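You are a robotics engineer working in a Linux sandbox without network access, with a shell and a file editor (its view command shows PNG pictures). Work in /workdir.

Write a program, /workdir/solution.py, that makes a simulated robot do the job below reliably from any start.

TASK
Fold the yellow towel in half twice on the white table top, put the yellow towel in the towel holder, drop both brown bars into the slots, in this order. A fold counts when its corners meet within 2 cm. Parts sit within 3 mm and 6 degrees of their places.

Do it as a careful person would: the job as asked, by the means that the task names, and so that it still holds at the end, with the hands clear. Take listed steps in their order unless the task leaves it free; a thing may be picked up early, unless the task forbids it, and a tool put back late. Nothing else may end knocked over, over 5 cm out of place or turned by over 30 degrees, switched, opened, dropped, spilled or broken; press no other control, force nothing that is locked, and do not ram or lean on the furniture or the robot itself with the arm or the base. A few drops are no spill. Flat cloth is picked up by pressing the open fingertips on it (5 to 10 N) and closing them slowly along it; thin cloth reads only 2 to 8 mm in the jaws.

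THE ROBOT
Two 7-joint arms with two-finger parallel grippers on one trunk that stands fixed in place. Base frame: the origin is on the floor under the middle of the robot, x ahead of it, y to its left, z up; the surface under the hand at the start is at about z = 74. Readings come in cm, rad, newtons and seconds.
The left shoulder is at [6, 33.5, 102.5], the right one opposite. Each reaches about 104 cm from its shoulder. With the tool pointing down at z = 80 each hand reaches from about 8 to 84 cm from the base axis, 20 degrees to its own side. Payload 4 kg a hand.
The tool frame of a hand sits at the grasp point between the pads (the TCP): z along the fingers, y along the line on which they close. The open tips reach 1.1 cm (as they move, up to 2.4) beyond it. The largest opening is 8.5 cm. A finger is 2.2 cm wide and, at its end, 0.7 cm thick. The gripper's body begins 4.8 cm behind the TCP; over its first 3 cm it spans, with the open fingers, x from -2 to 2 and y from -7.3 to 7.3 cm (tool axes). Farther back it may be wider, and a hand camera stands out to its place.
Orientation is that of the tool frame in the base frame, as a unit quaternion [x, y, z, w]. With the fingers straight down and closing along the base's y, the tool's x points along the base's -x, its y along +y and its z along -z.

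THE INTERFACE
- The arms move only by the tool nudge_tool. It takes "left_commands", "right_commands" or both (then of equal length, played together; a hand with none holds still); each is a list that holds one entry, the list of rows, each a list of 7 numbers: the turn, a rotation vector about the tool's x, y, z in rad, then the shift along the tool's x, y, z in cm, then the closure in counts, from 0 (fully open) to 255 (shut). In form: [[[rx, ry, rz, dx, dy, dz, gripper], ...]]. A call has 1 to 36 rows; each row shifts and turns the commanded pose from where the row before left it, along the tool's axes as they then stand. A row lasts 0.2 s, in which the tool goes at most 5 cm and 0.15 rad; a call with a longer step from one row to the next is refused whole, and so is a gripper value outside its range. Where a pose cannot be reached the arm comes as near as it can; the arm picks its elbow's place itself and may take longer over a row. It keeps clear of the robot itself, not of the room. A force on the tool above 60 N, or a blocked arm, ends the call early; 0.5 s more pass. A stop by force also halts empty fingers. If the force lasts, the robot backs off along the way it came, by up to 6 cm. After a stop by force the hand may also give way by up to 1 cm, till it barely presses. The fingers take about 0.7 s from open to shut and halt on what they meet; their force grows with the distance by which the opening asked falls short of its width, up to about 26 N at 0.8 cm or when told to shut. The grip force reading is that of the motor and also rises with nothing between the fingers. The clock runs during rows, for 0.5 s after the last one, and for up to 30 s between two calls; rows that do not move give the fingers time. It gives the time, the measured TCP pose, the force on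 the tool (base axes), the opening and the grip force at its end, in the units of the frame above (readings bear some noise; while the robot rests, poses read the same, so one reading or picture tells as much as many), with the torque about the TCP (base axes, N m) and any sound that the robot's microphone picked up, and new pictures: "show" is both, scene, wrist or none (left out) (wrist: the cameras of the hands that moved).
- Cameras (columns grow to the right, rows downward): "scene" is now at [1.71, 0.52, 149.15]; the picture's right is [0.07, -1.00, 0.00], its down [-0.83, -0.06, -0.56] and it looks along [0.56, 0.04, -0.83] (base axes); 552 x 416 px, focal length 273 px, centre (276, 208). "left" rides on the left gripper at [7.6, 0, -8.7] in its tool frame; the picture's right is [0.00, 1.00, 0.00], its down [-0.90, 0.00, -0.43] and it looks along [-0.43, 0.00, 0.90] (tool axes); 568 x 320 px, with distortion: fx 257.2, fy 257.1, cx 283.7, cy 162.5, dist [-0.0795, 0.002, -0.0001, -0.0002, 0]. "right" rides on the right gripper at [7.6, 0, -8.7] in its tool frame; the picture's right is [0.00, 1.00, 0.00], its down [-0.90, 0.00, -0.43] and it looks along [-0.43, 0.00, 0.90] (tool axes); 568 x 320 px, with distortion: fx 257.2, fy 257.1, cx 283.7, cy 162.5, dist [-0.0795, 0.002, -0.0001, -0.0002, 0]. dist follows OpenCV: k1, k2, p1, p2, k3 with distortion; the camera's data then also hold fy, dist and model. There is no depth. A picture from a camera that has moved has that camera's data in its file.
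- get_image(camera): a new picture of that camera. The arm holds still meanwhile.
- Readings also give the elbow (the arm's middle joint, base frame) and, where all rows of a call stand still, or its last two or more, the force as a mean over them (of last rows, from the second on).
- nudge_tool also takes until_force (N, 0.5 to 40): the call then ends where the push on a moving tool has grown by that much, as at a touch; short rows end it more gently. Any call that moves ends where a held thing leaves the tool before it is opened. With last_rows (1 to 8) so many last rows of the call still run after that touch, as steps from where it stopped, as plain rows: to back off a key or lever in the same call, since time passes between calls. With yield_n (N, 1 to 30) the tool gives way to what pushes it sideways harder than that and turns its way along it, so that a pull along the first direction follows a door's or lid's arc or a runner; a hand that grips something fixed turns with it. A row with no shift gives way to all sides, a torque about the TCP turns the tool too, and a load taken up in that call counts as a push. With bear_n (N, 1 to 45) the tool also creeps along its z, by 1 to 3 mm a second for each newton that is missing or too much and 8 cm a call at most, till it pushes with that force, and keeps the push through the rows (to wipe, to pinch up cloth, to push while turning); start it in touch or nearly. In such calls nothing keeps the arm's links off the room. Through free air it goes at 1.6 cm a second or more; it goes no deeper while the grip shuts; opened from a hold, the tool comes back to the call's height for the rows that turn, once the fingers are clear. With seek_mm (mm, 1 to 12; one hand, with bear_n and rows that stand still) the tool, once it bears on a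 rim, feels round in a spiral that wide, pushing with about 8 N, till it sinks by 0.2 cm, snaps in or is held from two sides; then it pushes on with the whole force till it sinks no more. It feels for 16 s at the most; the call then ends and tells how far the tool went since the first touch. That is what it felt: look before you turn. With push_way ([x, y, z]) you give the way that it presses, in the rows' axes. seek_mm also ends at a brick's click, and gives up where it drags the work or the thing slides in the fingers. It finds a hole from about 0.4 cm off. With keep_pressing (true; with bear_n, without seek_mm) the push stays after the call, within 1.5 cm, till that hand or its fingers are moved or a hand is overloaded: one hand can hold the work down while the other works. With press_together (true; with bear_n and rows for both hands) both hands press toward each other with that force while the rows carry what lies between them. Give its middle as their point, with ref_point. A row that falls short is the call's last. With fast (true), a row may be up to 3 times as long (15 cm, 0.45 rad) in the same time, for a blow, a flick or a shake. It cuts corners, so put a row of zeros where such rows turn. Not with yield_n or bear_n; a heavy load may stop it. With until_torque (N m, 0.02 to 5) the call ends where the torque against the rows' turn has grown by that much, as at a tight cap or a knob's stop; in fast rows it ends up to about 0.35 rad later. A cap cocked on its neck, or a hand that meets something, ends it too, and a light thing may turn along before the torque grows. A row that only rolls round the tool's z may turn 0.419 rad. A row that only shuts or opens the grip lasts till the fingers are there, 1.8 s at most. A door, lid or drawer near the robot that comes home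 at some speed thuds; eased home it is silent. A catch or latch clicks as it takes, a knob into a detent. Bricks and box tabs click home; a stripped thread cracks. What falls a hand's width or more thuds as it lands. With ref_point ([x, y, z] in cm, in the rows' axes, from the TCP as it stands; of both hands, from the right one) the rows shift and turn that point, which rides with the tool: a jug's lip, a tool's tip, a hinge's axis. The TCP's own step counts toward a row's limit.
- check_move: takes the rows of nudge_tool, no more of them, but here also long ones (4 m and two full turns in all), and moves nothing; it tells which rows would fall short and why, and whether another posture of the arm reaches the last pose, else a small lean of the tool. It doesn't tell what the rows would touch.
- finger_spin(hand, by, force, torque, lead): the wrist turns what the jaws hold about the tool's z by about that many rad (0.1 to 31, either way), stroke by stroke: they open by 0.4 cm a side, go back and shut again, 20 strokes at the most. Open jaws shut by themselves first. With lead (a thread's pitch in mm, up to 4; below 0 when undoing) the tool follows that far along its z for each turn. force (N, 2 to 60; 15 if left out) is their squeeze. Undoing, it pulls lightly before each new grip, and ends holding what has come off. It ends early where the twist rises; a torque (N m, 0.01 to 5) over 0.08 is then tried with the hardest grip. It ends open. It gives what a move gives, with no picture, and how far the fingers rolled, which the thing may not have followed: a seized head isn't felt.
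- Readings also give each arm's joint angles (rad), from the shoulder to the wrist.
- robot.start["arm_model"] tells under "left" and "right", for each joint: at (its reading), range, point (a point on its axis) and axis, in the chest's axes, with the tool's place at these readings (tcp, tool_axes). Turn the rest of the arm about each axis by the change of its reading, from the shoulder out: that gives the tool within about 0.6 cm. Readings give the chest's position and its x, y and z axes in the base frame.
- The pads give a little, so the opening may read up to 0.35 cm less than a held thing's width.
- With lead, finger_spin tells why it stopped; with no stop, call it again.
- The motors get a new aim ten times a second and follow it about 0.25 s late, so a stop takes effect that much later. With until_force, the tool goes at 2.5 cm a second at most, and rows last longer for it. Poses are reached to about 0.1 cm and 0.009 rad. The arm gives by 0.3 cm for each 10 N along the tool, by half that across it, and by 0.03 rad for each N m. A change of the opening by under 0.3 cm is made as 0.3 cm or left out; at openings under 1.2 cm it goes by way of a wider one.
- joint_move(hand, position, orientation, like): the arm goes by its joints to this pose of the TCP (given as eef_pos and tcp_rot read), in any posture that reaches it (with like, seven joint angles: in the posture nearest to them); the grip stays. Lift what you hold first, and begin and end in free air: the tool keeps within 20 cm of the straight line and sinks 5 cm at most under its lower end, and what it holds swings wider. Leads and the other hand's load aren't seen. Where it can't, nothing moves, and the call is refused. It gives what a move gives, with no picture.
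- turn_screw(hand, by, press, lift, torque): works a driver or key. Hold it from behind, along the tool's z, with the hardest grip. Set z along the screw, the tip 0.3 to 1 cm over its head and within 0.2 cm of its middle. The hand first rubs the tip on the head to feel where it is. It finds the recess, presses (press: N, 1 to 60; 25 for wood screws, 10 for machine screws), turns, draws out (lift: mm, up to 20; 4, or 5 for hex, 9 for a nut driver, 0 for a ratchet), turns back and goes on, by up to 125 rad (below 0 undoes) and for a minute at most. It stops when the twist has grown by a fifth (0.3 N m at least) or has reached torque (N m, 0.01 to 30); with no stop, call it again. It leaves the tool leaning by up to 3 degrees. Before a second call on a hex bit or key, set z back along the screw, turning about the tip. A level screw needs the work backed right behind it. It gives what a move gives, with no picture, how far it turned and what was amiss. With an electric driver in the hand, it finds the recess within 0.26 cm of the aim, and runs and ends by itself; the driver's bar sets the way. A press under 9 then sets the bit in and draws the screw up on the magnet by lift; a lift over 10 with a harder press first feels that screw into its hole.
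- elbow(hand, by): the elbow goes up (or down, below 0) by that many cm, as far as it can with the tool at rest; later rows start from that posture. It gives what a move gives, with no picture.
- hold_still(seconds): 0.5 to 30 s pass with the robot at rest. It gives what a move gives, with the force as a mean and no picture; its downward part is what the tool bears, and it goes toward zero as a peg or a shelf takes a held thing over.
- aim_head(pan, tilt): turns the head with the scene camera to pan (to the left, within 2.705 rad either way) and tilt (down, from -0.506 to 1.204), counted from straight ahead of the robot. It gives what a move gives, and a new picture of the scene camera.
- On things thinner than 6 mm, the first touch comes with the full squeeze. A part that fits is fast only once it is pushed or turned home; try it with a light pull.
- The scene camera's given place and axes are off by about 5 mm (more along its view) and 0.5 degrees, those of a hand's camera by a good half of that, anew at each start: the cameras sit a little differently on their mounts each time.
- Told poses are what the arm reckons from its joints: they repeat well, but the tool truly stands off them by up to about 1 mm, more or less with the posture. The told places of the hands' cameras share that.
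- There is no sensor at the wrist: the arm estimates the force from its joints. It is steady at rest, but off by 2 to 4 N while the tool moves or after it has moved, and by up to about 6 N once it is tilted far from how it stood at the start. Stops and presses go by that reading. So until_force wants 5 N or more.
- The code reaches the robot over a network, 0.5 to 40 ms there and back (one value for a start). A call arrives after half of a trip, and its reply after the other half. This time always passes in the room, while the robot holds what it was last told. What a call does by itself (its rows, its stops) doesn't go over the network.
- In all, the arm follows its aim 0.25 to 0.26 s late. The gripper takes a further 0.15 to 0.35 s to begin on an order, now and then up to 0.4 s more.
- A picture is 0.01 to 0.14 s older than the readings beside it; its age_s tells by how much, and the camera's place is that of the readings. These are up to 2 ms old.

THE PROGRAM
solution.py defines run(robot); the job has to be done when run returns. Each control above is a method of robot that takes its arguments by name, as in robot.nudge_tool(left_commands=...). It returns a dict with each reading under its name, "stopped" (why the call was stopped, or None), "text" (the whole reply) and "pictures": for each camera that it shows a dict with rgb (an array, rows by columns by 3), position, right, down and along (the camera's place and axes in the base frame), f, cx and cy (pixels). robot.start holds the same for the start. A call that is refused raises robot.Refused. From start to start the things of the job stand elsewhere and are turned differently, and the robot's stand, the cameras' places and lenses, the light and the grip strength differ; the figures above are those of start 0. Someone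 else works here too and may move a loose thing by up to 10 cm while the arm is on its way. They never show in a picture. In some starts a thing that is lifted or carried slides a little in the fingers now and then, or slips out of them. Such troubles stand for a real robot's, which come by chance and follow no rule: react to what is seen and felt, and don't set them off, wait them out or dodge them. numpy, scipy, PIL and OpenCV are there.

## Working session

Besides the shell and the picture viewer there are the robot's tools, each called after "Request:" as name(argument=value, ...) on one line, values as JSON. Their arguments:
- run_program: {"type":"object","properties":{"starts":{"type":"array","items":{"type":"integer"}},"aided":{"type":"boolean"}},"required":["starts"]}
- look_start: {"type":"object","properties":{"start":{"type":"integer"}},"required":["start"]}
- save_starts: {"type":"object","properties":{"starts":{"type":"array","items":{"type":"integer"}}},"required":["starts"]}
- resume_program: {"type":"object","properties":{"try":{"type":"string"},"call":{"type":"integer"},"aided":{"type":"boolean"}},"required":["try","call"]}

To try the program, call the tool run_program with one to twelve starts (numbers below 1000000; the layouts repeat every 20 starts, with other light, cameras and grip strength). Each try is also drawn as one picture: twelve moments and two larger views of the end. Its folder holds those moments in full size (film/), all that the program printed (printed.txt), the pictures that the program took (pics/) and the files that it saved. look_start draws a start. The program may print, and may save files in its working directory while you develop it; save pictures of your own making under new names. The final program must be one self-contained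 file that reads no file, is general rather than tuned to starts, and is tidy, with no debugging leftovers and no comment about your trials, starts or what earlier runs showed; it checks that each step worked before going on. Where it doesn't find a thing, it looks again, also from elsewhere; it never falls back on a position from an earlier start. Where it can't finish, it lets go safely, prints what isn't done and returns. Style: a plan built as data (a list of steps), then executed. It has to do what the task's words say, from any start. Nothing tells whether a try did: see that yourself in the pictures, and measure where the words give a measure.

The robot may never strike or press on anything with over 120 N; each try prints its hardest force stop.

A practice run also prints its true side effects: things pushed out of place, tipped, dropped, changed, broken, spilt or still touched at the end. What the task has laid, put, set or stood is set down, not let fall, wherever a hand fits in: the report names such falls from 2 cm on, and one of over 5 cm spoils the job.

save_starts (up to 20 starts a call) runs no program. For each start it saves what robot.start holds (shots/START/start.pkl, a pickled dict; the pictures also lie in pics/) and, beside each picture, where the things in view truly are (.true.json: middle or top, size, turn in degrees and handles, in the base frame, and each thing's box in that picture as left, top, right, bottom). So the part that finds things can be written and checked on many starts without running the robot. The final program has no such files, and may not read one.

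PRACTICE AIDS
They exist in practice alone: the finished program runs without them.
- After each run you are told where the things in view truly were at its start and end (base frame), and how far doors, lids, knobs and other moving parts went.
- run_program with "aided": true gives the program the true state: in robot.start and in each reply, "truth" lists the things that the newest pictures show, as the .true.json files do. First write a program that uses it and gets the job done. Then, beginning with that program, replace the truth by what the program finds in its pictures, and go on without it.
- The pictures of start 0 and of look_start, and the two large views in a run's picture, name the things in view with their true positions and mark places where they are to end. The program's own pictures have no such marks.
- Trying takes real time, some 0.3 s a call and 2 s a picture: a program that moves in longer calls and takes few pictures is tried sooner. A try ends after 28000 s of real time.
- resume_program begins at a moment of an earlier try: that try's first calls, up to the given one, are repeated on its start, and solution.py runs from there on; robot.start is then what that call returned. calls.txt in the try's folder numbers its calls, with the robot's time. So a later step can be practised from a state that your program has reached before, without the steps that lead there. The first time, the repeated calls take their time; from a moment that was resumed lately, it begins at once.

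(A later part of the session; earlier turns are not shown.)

```bash
cd /workdir && ls && python3 t17.py 029 && wc -l src/*.py
```

```text
build.sh
camlib.py
col.py
dry.py
exp.py
f1.py
final.py
fitik.py
hist.pkl
kin.py
last.sh
lg.py
lg2.py
lg3.py
lib0.py
lib1.py
lib2.py
lib3.py
lib4.py
lib5.py
lib6.py
log.txt
mkres.py
mkres2.py
mock.py
mock2.py
mont.py
off.py
pic.py
pics
runs
seg.py
shots
show.py
solution.py
src
start0
t1.py
t10.py
t11.py
t12.py
t13.py
t14.py
t15.py
t16.py
t17.py
t18.py
t19.py
t2.py
t20.py
t3.py
t4.py
t5.py
t6.py
t7.py
t8.py
t9.py
truthlib.py
v
var.sh
029_start20 VAR 0 3.9
    F1 lat R  0.09 L -0.10 in 1.7 1.2 g0.44/0.29 take [2.0 1.5 1.9 1.4] far [0.6 0.0] near [0.5 0.4] skew 0.2
    F2 lat R  0.26/ 0.06 L  0.26 in 2.5/1.9 g0.40/0.44 take [1.5 1.8 1.7 1.4] y [-0.2 -0.3 -0.8] x [0.4 0.6 0.2] M 1.1
    T  in [1.9 1.7 1.3 1.5] len [10.5 9.7 10.2 10.3] g0.84/1.12 take [0.2 0.1 0.1 0.0] y [0.0 -0.2 -0.7] x [0.2 0.3 0.0] M 1.0
029_start21 VAR 1 5.8
    F1 lat R -0.18 L -0.14 in 1.5 1.6 g0.28/0.28 take [1.8 1.6 1.7 1.6] far [0.3 -0.1] near [0.5 0.4] skew 0.0
    F2 lat R -0.00/-0.15 L -0.00 in 2.4/2.0 g0.37/0.39 take [1.5 1.9 1.8 1.3] y [-0.1 -0.4 -1.3] x [0.2 0.4 0.0] M 1.4
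    T  in [2.1 2.0 1.7 1.9] len [8.7 7.4 8.3 8.6] g0.60/0.71 take [0.4 0.1 0.2 0.5] y [-0.1 -0.5 -0.8] x [0.1 -0.7 -0.7] M 1.2
029_start22 VAR 2 7.6
    F1 lat R -0.04 L -0.09 in 1.3 1.8 g0.45/0.35 take [1.7 1.6 1.9 1.7] far [0.2 -0.1] near [0.6 0.4] skew -0.1
    F2 lat R  0.11/-0.04 L  0.11 in 2.1/1.7 g0.38/0.45 take [1.7 1.8 1.6 1.5] y [-0.3 -0.3 -1.1] x [0.1 0.5 0.0] M 1.2
    T  in [1.6 1.6 1.1 1.5] len [7.0 5.9 6.7 6.7] g1.09/0.80 take [0.1 -0.0 0.1 -0.0] y [-0.2 -0.3 -0.5] x [0.2 0.3 0.1] M 0.8
029_start23 VAR 3 3.9
    F1 lat R -0.07 L -0.15 in 1.5 1.4 g0.27/0.27 take [2.0 1.5 1.7 1.6] far [0.6 -0.1] near [0.5 0.3] skew 0.2
    F2 lat R -0.02/-0.12 L -0.02 in 2.3/1.8 g0.32/0.44 take [1.6 1.7 1.7 1.5] y [-0.3 -0.4 -1.1] x [0.4 0.6 0.1] M 1.3
    T  in [2.0 1.8 1.4 1.6] len [10.7 9.6 10.3 10.4] g0.59/1.00 take [0.1 -0.8 -0.8 -0.8] y [1.2 0.8 0.7] x [2.4 0.4 0.2] M 2.7
029_start24 VAR 4 5.8
    F1 lat R -0.08 L -0.04 in 1.5 1.5 g0.27/0.27 take [1.8 1.7 2.7 1.7] far [0.4 -0.6] near [1.1 -0.2] skew 0.0
    F2 lat R -0.25/ 0.14 L -0.25 in 2.2/1.4 g0.27/0.24 take [1.7 1.7 0.6 0.4] y [1.3 -3.8 -0.1] x [21.4 9.9 0.4] M 21.4
029_start25 VAR 5 7.6
    F1 lat R -0.01 L -0.08 in 1.5 1.5 g0.33/0.33 take [1.7 1.6 2.5 1.7] far [0.3 -0.4] near [0.7 0.0] skew 0.4
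    F2 lat R  0.03/ 0.24 L  0.03 in 2.2/1.7 g0.39/0.39 take [1.5 2.0 2.0 1.3] y [0.1 -0.1 -2.4] x [0.3 0.7 -0.2] M 2.6
    T  in [1.7 1.9 1.0 1.4] len [6.9 4.5 6.8 7.0] g0.69/0.87 take [0.0 -0.2 -0.2 -0.3] y [1.0 0.9 -1.0] x [0.6 0.8 0.2] M 2.1
029_start26 VAR 6 3.9
    F1 lat R -0.16 L -0.17 in 1.5 1.6 g0.24/0.27 take [1.8 1.6 1.7 1.7] far [0.4 -0.1] near [0.6 0.4] skew -0.1
    F2 lat R  0.04/-0.11 L  0.04 in 2.4/1.9 g0.43/0.41 take [1.6 1.7 1.6 1.5] y [-0.2 -0.3 -1.2] x [0.4 0.5 0.0] M 1.3
    T  in [1.8 1.7 1.3 1.4] len [10.8 9.6 10.5 10.6] g0.57/0.76 take [0.1 0.1 0.2 0.1] y [-0.3 0.2 -0.2] x [0.5 -0.1 -0.1] M 0.8
029_start27 VAR 7 5.8
    F1 lat R -0.07 L -0.14 in 1.4 1.4 g0.37/0.30 take [2.1 1.5 1.8 1.4] far [0.7 0.0] near [0.6 0.2] skew -0.1
    F2 lat R  0.11/ 0.00 L  0.11 in 2.1/1.4 g0.33/0.41 take [1.6 1.7 1.7 1.5] y [-0.1 -0.2 -0.8] x [1.0 0.6 0.2] M 1.1
    T  in [1.1 0.9 0.5 0.1] len [9.0 8.2 8.8 8.9] g0.37/0.44 take [-0.5 -0.4 -0.3 -0.5] y [-0.2 -0.4 0.7] x [0.3 -1.4 0.1] M 1.9
029_start28 VAR 8 7.6
    F1 lat R -0.17 L -0.10 in 1.6 1.4 g0.33/0.29 take [1.7 1.6 1.7 1.7] far [0.4 -0.3] near [0.8 0.2] skew 0.1
    F2 lat R  0.00/ 0.05 L  0.00 in 2.2/1.6 g0.29/0.44 take [1.5 1.7 1.7 1.3] y [-0.1 -0.3 -0.6] x [0.6 0.3 0.1] M 0.8
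    T  in [2.0 1.9 1.7 1.4] len [7.1 6.5 6.8 7.0] g1.08/0.88 take [0.2 0.4 0.3 0.3] y [-0.1 -0.4 -0.5] x [0.5 -0.2 -0.4] M 1.0
029_start29 VAR 9 3.9
    F1 lat R -0.09 L -0.29 in 1.6 1.5 g0.28/0.28 take [1.9 1.6 2.5 1.7] far [0.3 -0.5] near [1.2 -0.2] skew 0.3
    F2 lat R -0.15/ 0.20 L -0.15 in 2.2/1.4 g0.28/0.33 take [1.6 2.0 2.1 1.3] y [0.1 -2.9 -4.6] x [0.2 0.7 -0.1] M 4.7
    T  in [1.9 1.9 1.1 1.7] len [10.6 6.0 7.7 10.7] g0.53/0.53 take [0.9 -0.2 -0.2 -0.2] y [1.2 -1.8 -3.5] x [0.8 1.3 0.6] M 4.7
029_start30 VAR 10 5.8
    F1 lat R -0.11 L -0.21 in 1.6 1.6 g0.28/0.28 take [1.8 1.6 1.7 1.6] far [0.3 0.0] near [0.5 0.5] skew 0.2
    F2 lat R -0.01/-0.26 L -0.01 in 2.2/1.8 g0.28/0.24 take [1.7 1.8 1.5 1.2] y [0.5 -26.3 -26.5] x [0.5 0.1 -0.2] M 27.0
029_start31 VAR 11 7.6
    F1 lat R  0.05 L  0.14 in 1.3 1.6 g0.28/0.28 take [1.6 1.5 1.8 1.8] far [0.4 -0.1] near [0.4 0.3] skew 0.0
    F2 lat R  0.03/-0.07 L  0.03 in 2.0/1.6 g0.44/0.39 take [1.7 1.7 1.7 1.5] y [-0.1 -0.3 -0.9] x [0.2 0.4 0.0] M 1.1
    T  in [1.5 1.5 1.1 1.3] len [6.8 5.9 6.5 6.7] g0.85/0.64 take [0.2 -0.2 -0.2 -0.0] y [-0.1 -0.3 -0.3] x [0.1 0.0 -0.3] M 0.8
   79 src/a_base.py
   78 src/b_view.py
  222 src/c_find.py
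  146 src/d_rig.py
  503 src/e_job.py
   46 src/f_plan.py
    4 src/lays.py
   11 src/r1.py
    1 src/var.py
    7 src/x1.py
   28 src/x2.py
   12 src/x3.py
   25 src/x4b.py
    6 src/x5.py
   71 src/z_dbg.py
 1239 total
```

```bash
cd /workdir && cat src/a_base.py src/b_view.py
```

```text
"""Folds the yellow towel twice, lays it in the towel holder and sets both bars into the holder's slots.

Lengths are in cm, angles in rad, places in the robot's base frame.
"""
from collections import namedtuple
from contextlib import suppress
from functools import cached_property, partial

import cv2
import numpy as np
from scipy.ndimage import gaussian_filter, gaussian_filter1d, maximum_filter1d
from scipy.optimize import least_squares
from scipy.spatial.transform import Rotation

X, Y, Z = np.eye(3)
QUARTER = np.pi / 2
HANDS = ("left", "right")

TABLE = 74.0
TOWEL_WIDTH, TOWEL_LENGTH = 30.0, 42.0
HOLDER_SIZE = (30.6, 23.6)
HOLDER_FLOOR, HOLDER_RIM, SLOT_BOTTOM, SLOT_TOP = TABLE + 0.8, TABLE + 3.0, TABLE + 4.0, TABLE + 6.0
SLOT_OFFSET = 6.0
BAR_LENGTH, BAR_WIDTH, BAR_HEIGHT = 24.2, 1.8, 2.0

Place = namedtuple("Place", "middle angle slope", defaults=[0.0])
Pose = namedtuple("Pose", "point axes gap")


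class Trouble(Exception):
    """Something did not come out as planned."""


def require(condition, complaint):
    if not condition:
        raise Trouble(complaint)


# ---------------------------------------------------------------- geometry

def unit(v):
    return v / np.linalg.norm(v)


def turn(vector):
    return cv2.Rodrigues(np.asarray(vector, float))[0]


def turn_between(axes, goal):
    return Rotation.from_matrix(axes.T @ goal).as_rotvec()


def way(angle):
    return np.array([np.cos(angle), np.sin(angle), 0.0])


def heading(v):
    return np.arctan2(v[1], v[0])


def at(point, z):
    return np.array([point[0], point[1], z], float)


def apart(a, b):
    return np.hypot(a[0] - b[0], a[1] - b[1])


def steps(count):
    return np.linspace(0, 1, count + 1)[1:]


def eased(count):
    return (1 - np.cos(np.pi * steps(count))) / 2


def blend(a, b, share):
    return a + (b - a) * share


# ---------------------------------------------------------------- pictures

MOUNT_PLAY = np.array([0.005] * 3 + [0.3] * 3)


class View:
    """A picture and its camera. `mount` corrects the camera's pose: a turn and a shift in its own axes."""

    def __init__(self, picture, mount=np.zeros(6)):
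        self.picture, self.mount = picture, mount
        axes = np.column_stack([picture[k] for k in ("right", "down", "along")])
        self.axes = axes @ turn(mount[:3])
        self.eye = np.array(picture["position"]) + axes @ mount[3:]
        self.focal = np.array([picture["f"], picture.get("fy", picture["f"])])
        self.centre = np.array([picture["cx"], picture["cy"]])
        self.dist = np.array(picture.get("dist", np.zeros(5)), float)

    def remounted(self, mount):
        view = View(self.picture, mount)
        view.balanced = self.balanced
        return view

    def bend(self, flat):
        r2 = np.minimum((flat ** 2).sum(-1, keepdims=True), 3.0)
        return 1 + self.dist[0] * r2 + self.dist[1] * r2 ** 2

    def pixels(self, points):
        local = (points - self.eye) @ self.axes
        flat = local[..., :2] / np.maximum(local[..., 2:], 1e-3)
        return flat * self.bend(flat) * self.focal + self.centre

    def on_plane(self, pixels, z):
        flat = bent = (pixels - self.centre) / self.focal
        for _ in range(12):
            flat = bent / self.bend(flat)
        rays = flat @ self.axes[:, :2].T + self.axes[:, 2]
        return self.eye + rays * ((z - self.eye[2]) / rays[..., 2])[..., None]

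    @cached_property
    def balanced(self):
        """The picture in units of the table's white, with NaN on the black fingers."""
        rgb = np.asarray(self.picture["rgb"], np.float32) + 4
        soft = cv2.blur(rgb, (7, 7))
        red, yellow, light = hues(soft)
        grey = (abs(red) < 0.15) & (abs(red + yellow) < 0.22) & (soft.max(-1) < 250)
        grey &= light > np.percentile(light, 75) - 0.6
        white = np.median(soft[grey], 0) if grey.sum() > 200 else np.full(3, np.percentile(soft, 90))
        red, _, light = hues(soft / white)
        black = cv2.morphologyEx(np.uint8((light < -1.2) & (red < 0.1)), cv2.MORPH_OPEN, disc(3))
        return np.where(cv2.dilate(black, disc(9))[..., None], np.nan, rgb / white).astype(np.float32)

    def colours(self, points):
        uv = self.pixels(points).astype(np.float32)
        return cv2.remap(self.balanced, uv[..., 0], uv[..., 1], cv2.INTER_LINEAR, borderValue=(np.nan,) * 3)


def hues(rgb):
    """Redness, yellowness and lightness; the first two hardly change in a shadow."""
    r, g, b = np.moveaxis(np.log(rgb), -1, 0)
    return r - g, g - b, g


def disc(radius):
    return cv2.getStructuringElement(cv2.MORPH_ELLIPSE, (2 * int(radius) + 1,) * 2)


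def grid(middle, half, step):
    ticks = np.arange(-half, half, step)
    return middle + ticks[:, None, None] * X + ticks[None, :, None] * Y


def cloth_mask(rgb, step):
    """The towel's yellow checks, with the pale stripes between them filled in."""
    red, yellow, _ = hues(rgb)
    checks = cv2.morphologyEx(np.uint8((yellow > 0.55) & (yellow > 2 * red)), cv2.MORPH_OPEN, disc(0.25 / step))
    return cv2.morphologyEx(checks, cv2.MORPH_CLOSE, np.ones((int(2.4 / step) | 1,) * 2, np.uint8))
```

```bash
cd /workdir && cat src/c_find.py src/d_rig.py
```

```text
# ---------------------------------------------------------------- finding the towel

def cloth_patch(view, near, radius):
    """The points of the largest patch of yellow cloth, or None."""
    step = 0.3
    points = grid(near, radius, step)
    count, labels, stats, _ = cv2.connectedComponentsWithStats(cloth_mask(view.colours(points), step))
    if count < 2 or stats[1:, cv2.CC_STAT_AREA].max() * step ** 2 < 100:
        return None
    return points[labels == 1 + stats[1:, cv2.CC_STAT_AREA].argmax()]


def spot_towel(view):
    """The towel's rough middle, or None."""
    patch = cloth_patch(view, at((60, 0), TABLE), 60)
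    return None if patch is None else patch.mean(0)


def hem_points(view, patch, normal):
    """Where the cloth gives way to the table along one side of a patch."""
    step, along = 0.04, np.cross(Z, normal)
    stations = np.arange((patch @ along).min() + 1, (patch @ along).max() - 1, 0.15)
    across = (patch @ normal).max() + np.arange(-5, 2.4, step)
    points = at((0, 0), patch[0, 2]) + stations[:, None, None] * along + across[:, None] * normal
    _, yellow, light = hues(gaussian_filter(view.colours(points), (1.5, 3, 0), truncate=2))
    drop = -np.gradient(yellow, step, axis=1)
    peaks = (drop > 0.17) & (drop == maximum_filter1d(np.nan_to_num(drop), 13)) & (yellow > 0.08)
    peaks[:, -15:] = False
    rows, outermost = np.arange(len(stations)), len(across) - 16 - peaks[:, -16::-1].argmax(1)
    beyond = rows, outermost + 14
    on_table = (yellow[beyond] < 0.2) & (light[beyond] > np.nanmedian(light) - 0.45)
    return points[rows, outermost][peaks.any(1) & on_table]


def towel_corners(view, near, z):
    """The corners of the towel's outline (far left, near left, near right, far right), or None."""
    patch = cloth_patch(view, at(near, z), 38)
    if patch is None:
        return None
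    angle = (np.radians(cv2.minAreaRect(np.float32(patch[:, :2]))[2]) + np.pi / 4) % QUARTER - np.pi / 4
    lines = []
    for side in range(4):
        hem = hem_points(view, patch, way(angle + side * QUARTER))
        if len(hem) < 25:
            return None
        dx, dy, x, y = cv2.fitLine(np.float32(hem[:, :2]), cv2.DIST_L1, 0, 0.001, 0.001).ravel()
        lines.append([dy, -dx, dx * y - dy * x])
    corners = np.cross(lines, np.roll(lines, -1, 0))
    return np.array([at(c[:2] / c[2], TABLE) for c in corners])


def side_lengths(corners):
    """Lengths of the left, near, right and far sides."""
    return np.linalg.norm(corners - np.roll(corners, -1, 0), axis=1)


def cloth_areas(view, corners, margin):
    """The areas of yellow cloth that show within and beyond an outline, widened by a margin."""
    step = 0.3
    points = grid(corners.mean(0), 34, step)
    inward = np.cross(Z, np.roll(corners, -1, 0) - corners) / side_lengths(corners)[:, None]
    within = ((points[..., None, :] - corners) * inward).sum(-1).min(-1) > -margin
    cloth = cloth_mask(view.colours(points), step)
    return cloth[within].sum() * step ** 2, cloth[~within].sum() * step ** 2


# ---------------------------------------------------------------- finding the holder

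Wall = namedtuple("Wall", "normal distance spans")

WALLS = ([Wall(s * X, HOLDER_SIZE[0] / 2, [(-11.3, 11.3)]) for s in (1, -1)]
         + [Wall(s * Y, HOLDER_SIZE[1] / 2, [(-14.8, -9.5), (-2.0, 2.0), (9.5, 14.8)]) for s in (1, -1)])


def best_box(mask, points, size, margin, angles):
    """The score and the place of the box that best covers a mask and has a clear margin round it."""
    step = points[1, 0, 0] - points[0, 0, 0]
    reach = int((np.hypot(*size) / 2 + margin) / step) + 1
    u, v = np.mgrid[-reach:reach + 1, -reach:reach + 1] * step
    best = (-np.inf, None)
    for angle in angles:
        c, s, _ = way(angle)
        out = np.maximum(abs(u * c + v * s) - size[0] / 2, abs(v * c - u * s) - size[1] / 2)
        inside, ring = out <= 0, (out > 0) & (out <= margin)
        score = cv2.filter2D(mask, -1, inside / inside.sum() - ring / ring.sum(), borderType=cv2.BORDER_CONSTANT)
        if score.max() > best[0]:
            best = (score.max(), Place(at(points[np.unravel_index(score.argmax(), score.shape)], TABLE), angle))
    return best


def spot_holder(view, near, radius):
    """The holder's rough place, or None."""
    step = 0.5
    points = grid(at(near, HOLDER_RIM - 1), radius + 20, step)
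    rgb = view.colours(points)
    red, yellow, _ = hues(rgb)
    wood = (yellow > 0.16) & (red > 0.04) & (red < yellow)
    mask = np.float32(np.select([np.isnan(red), cloth_mask(rgb, step) > 0], [0.4, 0.5], wood))
    score, place = best_box(mask, points, HOLDER_SIZE, 2.0, np.radians(np.arange(-45, 46, 3)))
    return place if score > 0.3 else None


def wall_marks(view, place, reach):
    """Where wood gives way to table near the holder's outline: rows of (column, row, z, wall).

    Each stretch of the outline that is in view gives a mark, be it on a true edge or not.
    """
    across = np.arange(-reach - 0.3, reach + 0.3, 0.02)
    marks = []
    for index, wall in enumerate(WALLS):
        normal = turn(Z * place.angle) @ wall.normal
        foot = place.middle + normal * wall.distance
        level = foot if (view.eye - foot) @ normal > 0 else at(foot, HOLDER_RIM)
        along = np.concatenate([np.linspace(a, b, int((b - a) / 0.3)) for a, b in wall.spans])
        edge = level + np.outer(along, np.cross(Z, normal))
        rgb = view.colours(edge[:, None] + across[:, None] * normal)
        warmth = rgb[..., 0] - rgb[..., 2]
        drop = np.nan_to_num(-gaussian_filter1d(warmth, 5, axis=1, order=1)[:, 15:-15])
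        clear = np.isfinite(warmth).all(1) & (hues(rgb)[1] < 0.6).all(1)
        pixels = view.pixels(edge + np.outer(across[15 + drop.argmax(1)], normal))[clear]
        marks.append(np.column_stack([pixels, np.tile([level[2], index], (len(pixels), 1))]))
    return np.vstack(marks)


def fit_holder(views, guess, calibrate=False):
    """Slides and turns the holder till its outline lies on the edges in the views of one camera.

    With `calibrate` the camera's mount is fitted too. Returns the place (None if it does not fit) and the mount.
    """
    normals = np.array([wall.normal for wall in WALLS])
    distances = np.array([wall.distance for wall in WALLS])

    def unpack(p):
        return Place(at(p, TABLE), p[2]), (p[3:] if calibrate else views[0].mount)

    def gaps(p):
        place, mount = unpack(p)
        points = np.vstack([v.remounted(mount).on_plane(m[:, :2], m[:, 2]) for v, m in zip(views, marks)])
        return ((points - place.middle) @ turn(Z * place.angle) * normals[walls]).sum(1) - distances[walls]

    prior = fitted = np.r_[guess.middle[:2], guess.angle, np.zeros(6 if calibrate else 0)]
    play = np.r_[3, 3, 0.3, MOUNT_PLAY][:len(prior)]
    for reach in (1.4, 0.6, 0.6):
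        place, mount = unpack(fitted)
        marks = [wall_marks(v.remounted(mount), place, reach) for v in views]
        walls = np.concatenate([m[:, 3] for m in marks]).astype(int)
        for loss, scale in (("soft_l1", reach / 4), ("cauchy", reach / 8)):
            fitted = least_squares(lambda p: np.r_[gaps(p), 0.05 * (p - prior) / play], fitted,
                                   x_scale=play, loss=loss, f_scale=scale).x
    place, mount = unpack(fitted)
    agree = abs(gaps(fitted)) < (0.15 if mount.any() else 0.8)
    sound = all(agree[pair].sum() >= max(20, 0.7 * pair.sum()) for pair in (walls < 2, walls >= 2))
    return (place if sound else None), mount


def measure_holder(view, was):
    """The holder's exact place at or near where it was, or None."""
    place = fit_holder([view], was)[0] if view.mount.any() else None
    if place is None and (guess := spot_holder(view, was.middle, 14)):
        place, _ = fit_holder([view], guess)
    return place


# ---------------------------------------------------------------- finding the bars

SILHOUETTE_HEIGHT = 0.78 * BAR_HEIGHT       # the lit top shows better than the shaded sides


def bar_mask(rgb):
    red, yellow, light = hues(rgb)
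    return (red > 0.1) & (red < 0.35) & (red > 0.9 * yellow) & (light < -0.55)


def spot_bars(view, near, radius):
    """The rough places of the bars that lie about at the height of `near`, the clearest first."""
    step = 0.4
    points = grid(near + Z * BAR_HEIGHT / 2, radius + 14, step)
    rgb = view.colours(points)
    red, yellow, _ = hues(rgb)
    floor = cv2.morphologyEx(np.uint8((red > 0.25) & (red > 1.5 * yellow)), cv2.MORPH_OPEN, disc(3 / step))
    mask = np.float32(np.select([np.isnan(red), floor > 0], [0.3, 0.0], bar_mask(rgb)))
    places = []
    for _ in range(2):
        score, place = best_box(mask, points, (BAR_LENGTH - 0.7, BAR_WIDTH + 0.6), 1.6, np.radians(np.arange(-90, 90, 3)))
        if score < 0.4:
            break
        places.append(Place(at(place.middle, near[2]), place.angle))
        local = abs((points - place.middle) @ turn(Z * place.angle))
        mask[(local[..., 0] < BAR_LENGTH / 2 + 4) & (local[..., 1] < 2)] = 0
    return places


def bar_shadow(view, near):
    """The silhouette of the bar nearest to a point, cast on a level plane: its two ends, the one nearer to the
    camera first, and its width at that end."""
    step = 0.06
    guess = min(spot_bars(view, near, 12), key=lambda g: apart(g.middle, near), default=None)
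    require(guess, "the bar is not where it was seen")
    middle, along = guess.middle + Z * BAR_HEIGHT / 2, way(guess.angle)
    points = grid(middle, 18, step)
    points = points[cv2.morphologyEx(np.uint8(bar_mask(view.colours(points))), cv2.MORPH_OPEN, disc(0.2 / step)) > 0]
    for band in (2.2, 1.7, 1.7):
        own = points[abs((points - middle) @ np.cross(Z, along)) < band]
        require(len(own) * step ** 2 > 10, "the bar is hidden")
        middle, along = own.mean(0), np.linalg.eigh(np.cov(own.T))[1][:, -1]
    along *= np.sign((view.eye - middle) @ along)
    runs = (own - middle) @ along
    first, last = np.percentile(runs, [99.9, 0.1])
    return middle + np.outer([first, last], along), (abs(runs - first + 0.65) < 0.3).sum() * step ** 2 / 0.6


def measure_bar(above, beside, near):
    """A bar's place in space, from a view along it and one from its side, and whether it lies on its side."""
    (ends, tenon_width), (line, _) = bar_shadow(above, near), bar_shadow(beside, near)
    normal = np.cross(*(line - beside.eye))
    rays = ends - above.eye
    scales = (beside.eye - above.eye) @ normal / (rays @ normal)
    near_end, far_end = above.eye + rays * scales[:, None]
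    along = unit(far_end - near_end)
    middle = near_end + along * BAR_LENGTH / 2 - Z * SILHOUETTE_HEIGHT
    return Place(middle, heading(along), np.arcsin(along[2])), tenon_width * scales[0] > 1.4

# ---------------------------------------------------------------- moving the arms

DOWN = np.diag([-1.0, 1.0, -1.0])
SHOULDER = {"left": np.array([6.0, 33.5, 102.5]), "right": np.array([6.0, -33.5, 102.5])}
# The left elbow leans in, away from the wall, except where it must make room for the right arm.
SWIVEL = {"left": np.radians(-22), "right": np.radians(-30)}
SWIVEL_OUT = np.radians(22)
WRIST_TO_TIP, WRIST_REACH = 33.35, 71.0
OPEN = 8.5


def tip_depth(gap):
    """How far the fingertips reach beyond the TCP at this opening."""
    return 2.4 - 5.715 * (1 - np.sqrt(1 - (gap / 11.43 - 0.1045) ** 2))


def tip_pose(hand, tip, yaw, gap, tilt=np.zeros(3), level=False):
    """Fingers down with their tips at a point, leaning as far as the reach needs.

    With `level` the hand leans only about the jaws' line, so that both fingertips stay at one height.
    """
    upright = turn(tilt) @ turn(Z * yaw) @ DOWN
    about = unit(np.cross(upright[:, 2], tip - SHOULDER[hand]))
    if level:
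        about = upright[:, 1] * np.sign(upright[:, 1] @ about)
    for lean in np.radians(np.arange(0, 60, 0.25)):
        axes = turn(about * lean) @ upright
        if np.linalg.norm(tip - WRIST_TO_TIP * axes[:, 2] - SHOULDER[hand]) <= WRIST_REACH:
            break
    return Pose(tip - axes[:, 2] * tip_depth(gap), axes, gap)


class Arm:
    """The kinematics of one arm, used to choose its posture."""

    def __init__(self, model, chest):
        self.zero, self.limits = np.array(model["at"]), np.array(model["range"])
        self.pivots, self.tcp = np.array(model["point"]) + chest, np.array(model["tcp"]) + chest
        self.joint_axes, self.tool_axes = np.array(model["axis"]), np.array(model["tool_axes"]).T

    def forward(self, joints):
        """The TCP, the tool's axes and the elbow's swivel about the line from shoulder to wrist."""
        axes, shift, pivots = np.eye(3), np.zeros(3), []
        for axis, pivot, angle in zip(self.joint_axes, self.pivots, joints - self.zero):
            pivots.append(axes @ pivot + shift)
            joint = turn(unit(axis) * angle)
            shift, axes = axes @ (pivot - joint @ pivot) + shift, axes @ joint
        line, elbow = unit(pivots[5] - pivots[1]), pivots[3] - pivots[1]
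        left = unit(np.cross(Z, line))
        return axes @ self.tcp + shift, axes @ self.tool_axes, np.arctan2(elbow @ left, elbow @ np.cross(line, left))

    def joints_for(self, pose, swivel, guess):
        def misfit(joints):
            point, axes, now = self.forward(joints)
            return np.r_[point - pose.point, 30 * turn_between(axes, pose.axes), 10 * (now - swivel)]

        low, high = self.limits.T
        return least_squares(misfit, np.clip(guess, low + 0.05, high - 0.05), bounds=(low + 0.01, high - 0.01)).x


class Rig:
    """The robot's controls, in terms of poses in the base frame."""

    def __init__(self, robot):
        self.robot, self.state = robot, robot.start
        self.arms = {h: Arm(robot.start["arm_model"][h], np.array(robot.start["chest position"])) for h in HANDS}
        self.mounts = {camera: np.zeros(6) for camera in (*HANDS, "scene")}

    def gap(self, hand):
        return self.state[hand + "_finger_gap"]

    def pose(self, hand, gap):
        """Where the hand is now, with this opening."""
        axes = Rotation.from_quat(self.state[hand + "_tcp_rot"]).as_matrix()
        return Pose(np.array(self.state[hand + "_eef_pos"], float), axes, gap)

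    def tip(self, hand):
        point, axes, gap = self.pose(hand, self.gap(hand))
        return point + axes[:, 2] * tip_depth(min(gap, OPEN))

    def follow(self, path, stride=3.0, **options):
        """Goes through waypoints, each a dict of hand to Pose, in one row or more to each.

        Returns True if a move by feel ended early.
        """
        now = {hand: self.pose(hand, None) for hand in path[0]}
        rows = []
        for goal in path:
            legs = {h: (goal[h].point - now[h].point, turn_between(now[h].axes, goal[h].axes)) for h in now}
            count = max(1, *(int(np.ceil(max(np.linalg.norm(s) / stride, np.linalg.norm(t) / 0.12))) for s, t in legs.values()))
            rows += [{h: Pose(now[h].point + s * share, now[h].axes @ turn(t * share), goal[h].gap)
                      for h, (s, t) in legs.items()} for share in steps(count)]
            now = goal
        for first in range(0, len(rows), 36):
            part = rows[first:first + 36]
            self.state = self.robot.nudge_tool(**{h + "_commands": [self.commands(h, part)] for h in now}, **options)
            stopped = self.state["stopped"]
            if stopped and options.keys() & {"until_force", "seek_mm"}:
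                return True
            require(not stopped, stopped)
            require(options or all(np.linalg.norm(self.pose(h, None).point - part[-1][h].point) < 1.5 for h in now),
                    "a hand fell short of its pose")
        return False

    def commands(self, hand, rows):
        commands, before = [], self.pose(hand, None)
        for pose in (row[hand] for row in rows):
            closure = np.clip(255 * (1 - pose.gap / OPEN), 0, 255)
            command = np.r_[turn_between(before.axes, pose.axes), (pose.point - before.point) @ before.axes, closure]
            commands.append(np.round(command, 5).tolist())
            before = pose
        return commands

    def move(self, goal, stride=4.0, **options):
        return self.follow([goal], stride, **options)

    def fingers(self, hands, gaps, **options):
        self.follow([{hand: self.pose(hand, gap) for hand in hands} for gap in gaps], **options)

    def shift(self, hands, offset, gap, stride=1.5, **options):
        poses = {hand: self.pose(hand, gap) for hand in hands}
        return self.move({hand: p._replace(point=p.point + offset) for hand, p in poses.items()}, stride, **options)

    def seat(self, hand, tip, yaw, gap=OPEN, swivel=None):
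        """Goes through free air to a pose, in the posture with the elbow up and the wrist wound to `yaw`."""
        pose = tip_pose(hand, tip, yaw, gap)
        bearing, side = heading(tip - SHOULDER[hand]), np.sign(SHOULDER[hand][1])
        guess = [-side * bearing, 0.8, 0, 1.2, 0, 1.1, np.pi - side * (yaw - bearing)]
        self.state = self.robot.joint_move(
            hand=hand, position=pose.point.tolist(), orientation=Rotation.from_matrix(pose.axes).as_quat().tolist(),
            like=self.arms[hand].joints_for(pose, swivel or SWIVEL[hand], guess).tolist())
        require(not self.state["stopped"], self.state["stopped"])
        if abs(self.gap(hand) - gap) > 1:
            self.fingers([hand], [gap])

    def raise_elbow(self, hand):
        try:
            self.state = self.robot.elbow(hand=hand, by=15)
        except self.robot.Refused:
            pass

    def look(self, camera):
        self.state = self.robot.hold_still(seconds=0.5)
        return View(self.robot.get_image(camera=camera)["pictures"][camera], self.mounts[camera])
```

```bash
cd /workdir && sed -n 1,290p src/e_job.py
```

```text
# ---------------------------------------------------------------- what is known of the table

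CALIBRATION_LOOKS = [(-7, -6, 19, 30), (0, -6, 15, 90), (7, -3, 19, 180), (8, -28, 21, 180)]


class Job:
    """The robot and the latest knowledge of where things are."""

    def __init__(self, robot):
        self.rig = Rig(robot)
        self.holder = None      # its Place
        self.bench = None       # a free spot on the table that both hands reach
        self.towel = None       # its middle
        self.filled = set()     # the sides, 1 (far) or -1 (near), whose slots hold a bar
        self.astray = []        # Places of bars that lie on the holder outside the slots

    def near_holder(self, dx, dy, z):
        return at(self.holder.middle + turn(Z * self.holder.angle) @ [dx, dy, 0], z)

    def park_right(self):
        self.rig.seat("right", np.array([36.0, -58.0, 100.0]), -QUARTER)

    def park_left(self):
        self.rig.seat("left", np.array([38.0, 24.0, 112.0]), QUARTER)

    def scene_views(self):
        """The scene camera's picture, then more of them with the arms out of the way and the head turned."""
        yield self.rig.look("scene")
        self.park_right()
        self.park_left()
        for pan in (0.45, -0.45, 0.0):
            self.rig.robot.aim_head(pan=pan, tilt=1.0)
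            yield self.rig.look("scene")

    def let_go(self):
        """Lowers what the hands hold, opens them and lifts them clear."""
        rig = self.rig
        holding = [hand for hand in HANDS if 0.12 < rig.gap(hand) < BAR_WIDTH + 0.6]
        if holding:
            rig.shift(holding, Z * (TABLE + 0.6 - min(rig.tip(hand)[2] for hand in holding)), 0, 1.0, until_force=7)
            rig.fingers(holding, [2.6, 4.0])
        for hand in HANDS:
            if rig.tip(hand)[2] < TABLE + 17:
                rig.fingers([hand], [4.0])
                rig.shift([hand], Z * (TABLE + 18 - rig.tip(hand)[2]), 4.0)


def look_at_holder(job):
    """Measures the holder's place from above, searching for it if need be; returns the view."""
    def guesses():
        if job.holder:
            yield job.holder
        yield from filter(None, (spot_holder(view, (50, 25), 25) for view in job.scene_views()))

    for job.holder in guesses():
        for height in (18, 24):
            job.rig.seat("left", job.near_holder(0, -7, TABLE + height), job.holder.angle + QUARTER)
            view = job.rig.look("left")
            if place := measure_holder(view, job.holder):
                job.holder = place
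                return view
    raise Trouble("the holder was not found")


def surveyed(job):
    return job.bench is not None


def survey(job):
    """Finds the holder and calibrates the left hand's camera on it."""
    rig = job.rig
    job.park_right()
    look_at_holder(job)
    views = []
    for dx, dy, height, yaw in CALIBRATION_LOOKS:
        rig.move({"left": tip_pose("left", job.near_holder(dx, dy, TABLE + height), np.radians(yaw), OPEN)})
        views.append(rig.look("left"))
    place, mount = fit_holder(views, job.holder, calibrate=True)
    require(place and (abs(mount) < 5 * MOUNT_PLAY).all(), "the looks at the holder do not agree")
    job.holder, rig.mounts["left"] = place, mount
    job.bench = at(place.middle + [np.clip(50 - place.middle[0], -1.5, 7), -30.5, 0], TABLE)


# ---------------------------------------------------------------- the towel

class Grip(namedtuple("Grip", "spans yaws hold")):
    """Both hands on one line across the towel, at `spans` from its middle, jaws square to the line.

    `hold` is the opening that holds the layers without crushing them together.
    """

    def tips(self, line):
        return {hand: line.middle + span * way(line.angle) for hand, span in zip(HANDS, self.spans)}

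    def poses(self, line, z, gap=None, tilts=(0, 0), toward=X, level=False):
        gap = gap or self.hold
        return {hand: tip_pose(hand, at(tip, z), line.angle + yaw, gap, np.cross(Z, toward) * np.radians(tilt), level)
                for (hand, tip), yaw, tilt in zip(self.tips(line).items(), self.yaws, tilts)}


# How a hanging towel is laid: its size along the way, how far it hangs from the fingertips, the runs before and
# after it unrolls, and the hands' tilts at the beginning and at the end.
Lay = namedtuple("Lay", "length hang lead drag tilts_first tilts_last release", defaults=[3.8])

FIRST_GRIP = Grip((13.1, -13.1), (np.pi, -np.pi), 0.0)
SECOND_GRIP = Grip((8.6, -8.6), (np.pi, 0.0), 0.0)
CARRY_GRIP = Grip((8.6, -8.6), (np.pi, 0.0), 0.0)
FIRST_LAY = Lay(TOWEL_LENGTH / 2, 19.1, 4.5, 3.5, (0, 0), (10, 10))
SECOND_LAY = Lay(TOWEL_WIDTH / 2, 13.1, 4.5, 4.5, (0, 0), (10, 25))
HOLDER_LAY = Lay(TOWEL_WIDTH / 2, 11.25, 3.5, 1.0, (15, 38), (0, 20))
TOWEL_SIZES = [(TOWEL_WIDTH, TOWEL_LENGTH), (TOWEL_LENGTH / 2, TOWEL_WIDTH), (TOWEL_LENGTH / 2, TOWEL_WIDTH / 2)]
CLOTH_PRESS = 7
FIRST_GAP, FIRST_SHIFT = 4.2, -0.1
SECOND_GAP, SECOND_SHIFT, HEM_INSET = 4.3, 0.0, 2.15
SPINE_INSET, SPINE_REACH = 4.3, 5.2


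def measure_towel(job, folds):
    """The corners of the towel's outline, seen from above; searches for it if need be."""
    def guesses():
        for _ in range(0 if job.towel is None else 3):
            yield job.towel
        for view in job.scene_views():
            if (found := spot_towel(view)) is not None:
                yield found
                yield job.towel

    rig = job.rig
    for guess in guesses():
        rig.seat("right", at(guess - [9, 28, 0], TABLE + 21), 0.0 if folds else -np.pi)
        rig.seat("left", at(guess + [TOWEL_SIZES[folds][0] / 2 - 5, 3, 0], TABLE + 21), np.pi, swivel=SWIVEL_OUT)
        view = rig.look("left")
        corners = towel_corners(view, guess, TABLE + 0.2 * (1 + folds))
        found = spot_towel(view) if corners is None else corners.mean(0)
        job.towel = guess if found is None else found
        if corners is not None and apart(guess, job.towel) < 4:
            return corners
    raise Trouble("the towel's outline was not seen")


def has_size(corners, folds, tolerance):
    return (abs(side_lengths(corners) - np.tile(TOWEL_SIZES[folds], 2)) < tolerance).all()


def folded(job, folds):
    return has_size(measure_towel(job, folds), folds, 2.0)


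def hover(job, poses, corners):
    job.rig.move(poses)
    require(cloth_areas(job.rig.look("left"), corners, 2.0)[1] < 12, "the towel has been moved")


def require_cloth(rig):
    require(all(rig.gap(hand) > 0.1 for hand in HANDS), "a hand does not hold the towel")


def finish_pinch(rig, grip):
    """Eases the press, so that the table's friction does not keep the fingers from shutting."""
    eased_off = {hand: (pose := rig.pose(hand, grip.hold))._replace(point=pose.point + Z * 0.1) for hand in HANDS}
    rig.follow([eased_off] * 5)
    require_cloth(rig)


def pinch(job, grip, line, corners, gap):
    """Presses the open fingertips on the cloth to either side of a line and shuts them along it."""
    rig = job.rig
    hover(job, grip.poses(line, TABLE + 10, gap, level=True), corners)
    rig.move(grip.poses(line, TABLE + 1, gap, level=True), 2.0)
    rig.fingers(HANDS, [gap] * 8, bear_n=CLOTH_PRESS)
    rig.fingers(HANDS, [*blend(gap, 1.2, steps(5)), grip.hold], bear_n=CLOTH_PRESS)
    finish_pinch(rig, grip)


def pinch_spine(job, grip, line, corners, reach):
    """Pinches the folded edge: one fingertip rests on the cloth at `line`, the other sweeps the edge up to it."""
    rig = job.rig
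    inward = way(line.angle + QUARTER)
    upright = grip.poses(line, TABLE, level=True)

    def poses(z, gap):
        result = {}
        for hand, tip in grip.tips(line).items():
            axes = turn(np.cross(inward, Z) * np.arcsin(0.25 / (gap + 0.7))) @ upright[hand].axes
            jaws = axes[:, 1] * np.sign(axes[:, 1] @ inward)
            result[hand] = Pose(at(tip, z) - jaws * gap / 2 - axes[:, 2] * tip_depth(gap), axes, gap)
        return result

    hover(job, poses(TABLE + 10, reach), corners)
    rig.move(poses(TABLE + 1.3, reach), 2.0)
    rig.fingers(HANDS, [reach] * 8, bear_n=CLOTH_PRESS)
    offsets = {hand: rig.pose(hand, None).point - pose.point for hand, pose in poses(TABLE, reach).items()}
    gaps = list(np.linspace(reach, 1.3, 12))
    # The fingers lag a row behind their orders, so each row's pose is that for the opening before.
    rig.follow([{hand: Pose(p.point + offsets[hand], p.axes, order) for hand, p in poses(TABLE, gap).items()}
                for gap, order in zip(gaps + [1.0] * 3, gaps[1:] + [grip.hold] * 4)], bear_n=CLOTH_PRESS)
    finish_pinch(rig, grip)


def lift(rig, grip, line, height):
    """Lifts the pinched towel till it hangs free; returns the line that the fingertips are on."""
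    rig.follow([grip.poses(line, TABLE + 0.2 + height * share) for share in steps(10)])
    require_cloth(rig)
    return Place(at(line.middle, TABLE + 0.2 + height), line.angle)


def lay_path(lay, goal, toward):
    """Fingertip places that land the hanging towel's hem, unroll the rest from there and pull it straight."""
    high, low = 3.2, 0.9
    runs = np.cumsum([0, lay.lead, 1.05 * (lay.hang - 0.8 - high), lay.drag, high - low])
    heights = [lay.hang + 2.2, lay.hang - 0.8, high, high, low]
    start = goal + toward * (lay.hang - lay.length / 2 - runs[-1])
    return [(start + toward * run + Z * np.interp(run, runs, heights), run / runs[-1])
            for run in np.unique(np.r_[np.linspace(0, runs[-1], int(runs[-1] / 0.9)), runs].round(2))]


def swing(rig, grip, line, goal, tilts_from, tilts_to, toward):
    """Carries the hanging towel, at its height, to another line."""
    z = line.middle[2]
    rig.follow([grip.poses(Place(blend(line.middle, goal.middle, s), blend(line.angle, goal.angle, s)), z,
                           tilts=blend(np.array(tilts_from), np.array(tilts_to), s), toward=toward) for s in eased(18)])
    require_cloth(rig)
    return Place(at(goal.middle, z), goal.angle)


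def lay_down(rig, grip, line, lay, goal, toward):
    """Carries the hanging towel on and lays it flat, with its middle at the goal and its fold foremost."""
    path = lay_path(lay, goal, toward)
    line = swing(rig, grip, line, Place(path[0][0], heading(toward) + QUARTER), lay.tilts_first, lay.tilts_first, toward)
    first, last = np.array(lay.tilts_first), np.array(lay.tilts_last)
    lead_in = [(blend(line.middle, path[0][0], share), 0) for share in steps(4)]
    rig.follow([grip.poses(Place(point, line.angle), point[2], tilts=blend(first, last, share ** 2), toward=toward)
                for point, share in lead_in + path])
    rig.fingers(HANDS, [1.9, lay.release])
    rig.shift(HANDS, Z * 10, lay.release)


def fold(job, grip, line, lay, goal, toward):
    """Lifts the towel by its pinched middle, so that the halves hang together, and lays them down."""
    job.towel = goal
    lay_down(job.rig, grip, lift(job.rig, grip, line, lay.hang + 4.7), lay, goal, toward)


def fold_once(job):
    far_left, near_left, near_right, far_right = corners = measure_towel(job, 0)
    require(has_size(corners, 0, 9), "the towel does not lie spread out")
    angle = heading(far_left - near_left + far_right - near_right)
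    line = Place(job.towel + way(angle + QUARTER) * FIRST_SHIFT, angle)
    pinch(job, FIRST_GRIP, line, corners, FIRST_GAP)
    fold(job, FIRST_GRIP, line, FIRST_LAY, job.bench, X)


def fold_twice(job):
    _, near_left, near_right, _ = corners = measure_towel(job, 1)
    require(has_size(corners, 1, 5), "the towel does not lie folded once")
    angle = heading(near_left - near_right) - QUARTER
    line = Place((near_left + near_right) / 2 + way(angle) * (HEM_INSET - SECOND_GRIP.spans[1])
                 + way(angle + QUARTER) * SECOND_SHIFT, angle)
    pinch(job, SECOND_GRIP, line, corners, SECOND_GAP)
    fold(job, SECOND_GRIP, line, SECOND_LAY, job.bench + Y * 2.0, -Y)


def stowed(job):
    if apart(job.towel, job.holder.middle) > HOLDER_SIZE[1] / 2:
        return False
    job.park_right()
    view = look_at_holder(job)
    rim = np.array([job.near_holder(x * HOLDER_SIZE[0] / 2, y * HOLDER_SIZE[1] / 2, HOLDER_RIM)
                    for x, y in ((1, 1), (-1, 1), (-1, -1), (1, -1))])
    within, beyond = cloth_areas(view, rim, 0.0)
    return within > np.prod(TOWEL_SIZES[2]) / 3 and beyond < 5


def stow_towel(job):
    rig, grip, lay = job.rig, CARRY_GRIP, HOLDER_LAY
    _, _, near_right, far_right = corners = measure_towel(job, 2)
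    require(has_size(corners, 2, 5) and apart(job.towel, job.holder.middle) > 19, "the towel does not lie folded on the table")
    angle = heading(far_right - near_right)
    line = Place(near_right + way(angle) * (HEM_INSET - grip.spans[1]) + way(angle + QUARTER) * SPINE_INSET, angle)
    pinch_spine(job, grip, line, corners, SPINE_REACH)
    line = lift(rig, grip, Place(line.middle - way(angle + QUARTER) * 0.5, angle), 18.8)
    halfway = Place(blend(line.middle, job.holder.middle, 0.6), job.holder.angle)
    line = swing(rig, grip, line, halfway, (0, 0), lay.tilts_first, -Y)
    rig.raise_elbow("left")
    for _ in range(3):
        line = swing(rig, grip, line, job.holder, lay.tilts_first, lay.tilts_first, -Y)
        was, job.holder = job.holder, measure_holder(rig.look("left"), job.holder) or job.holder
        if apart(was.middle, job.holder.middle) < 2:
            break
```

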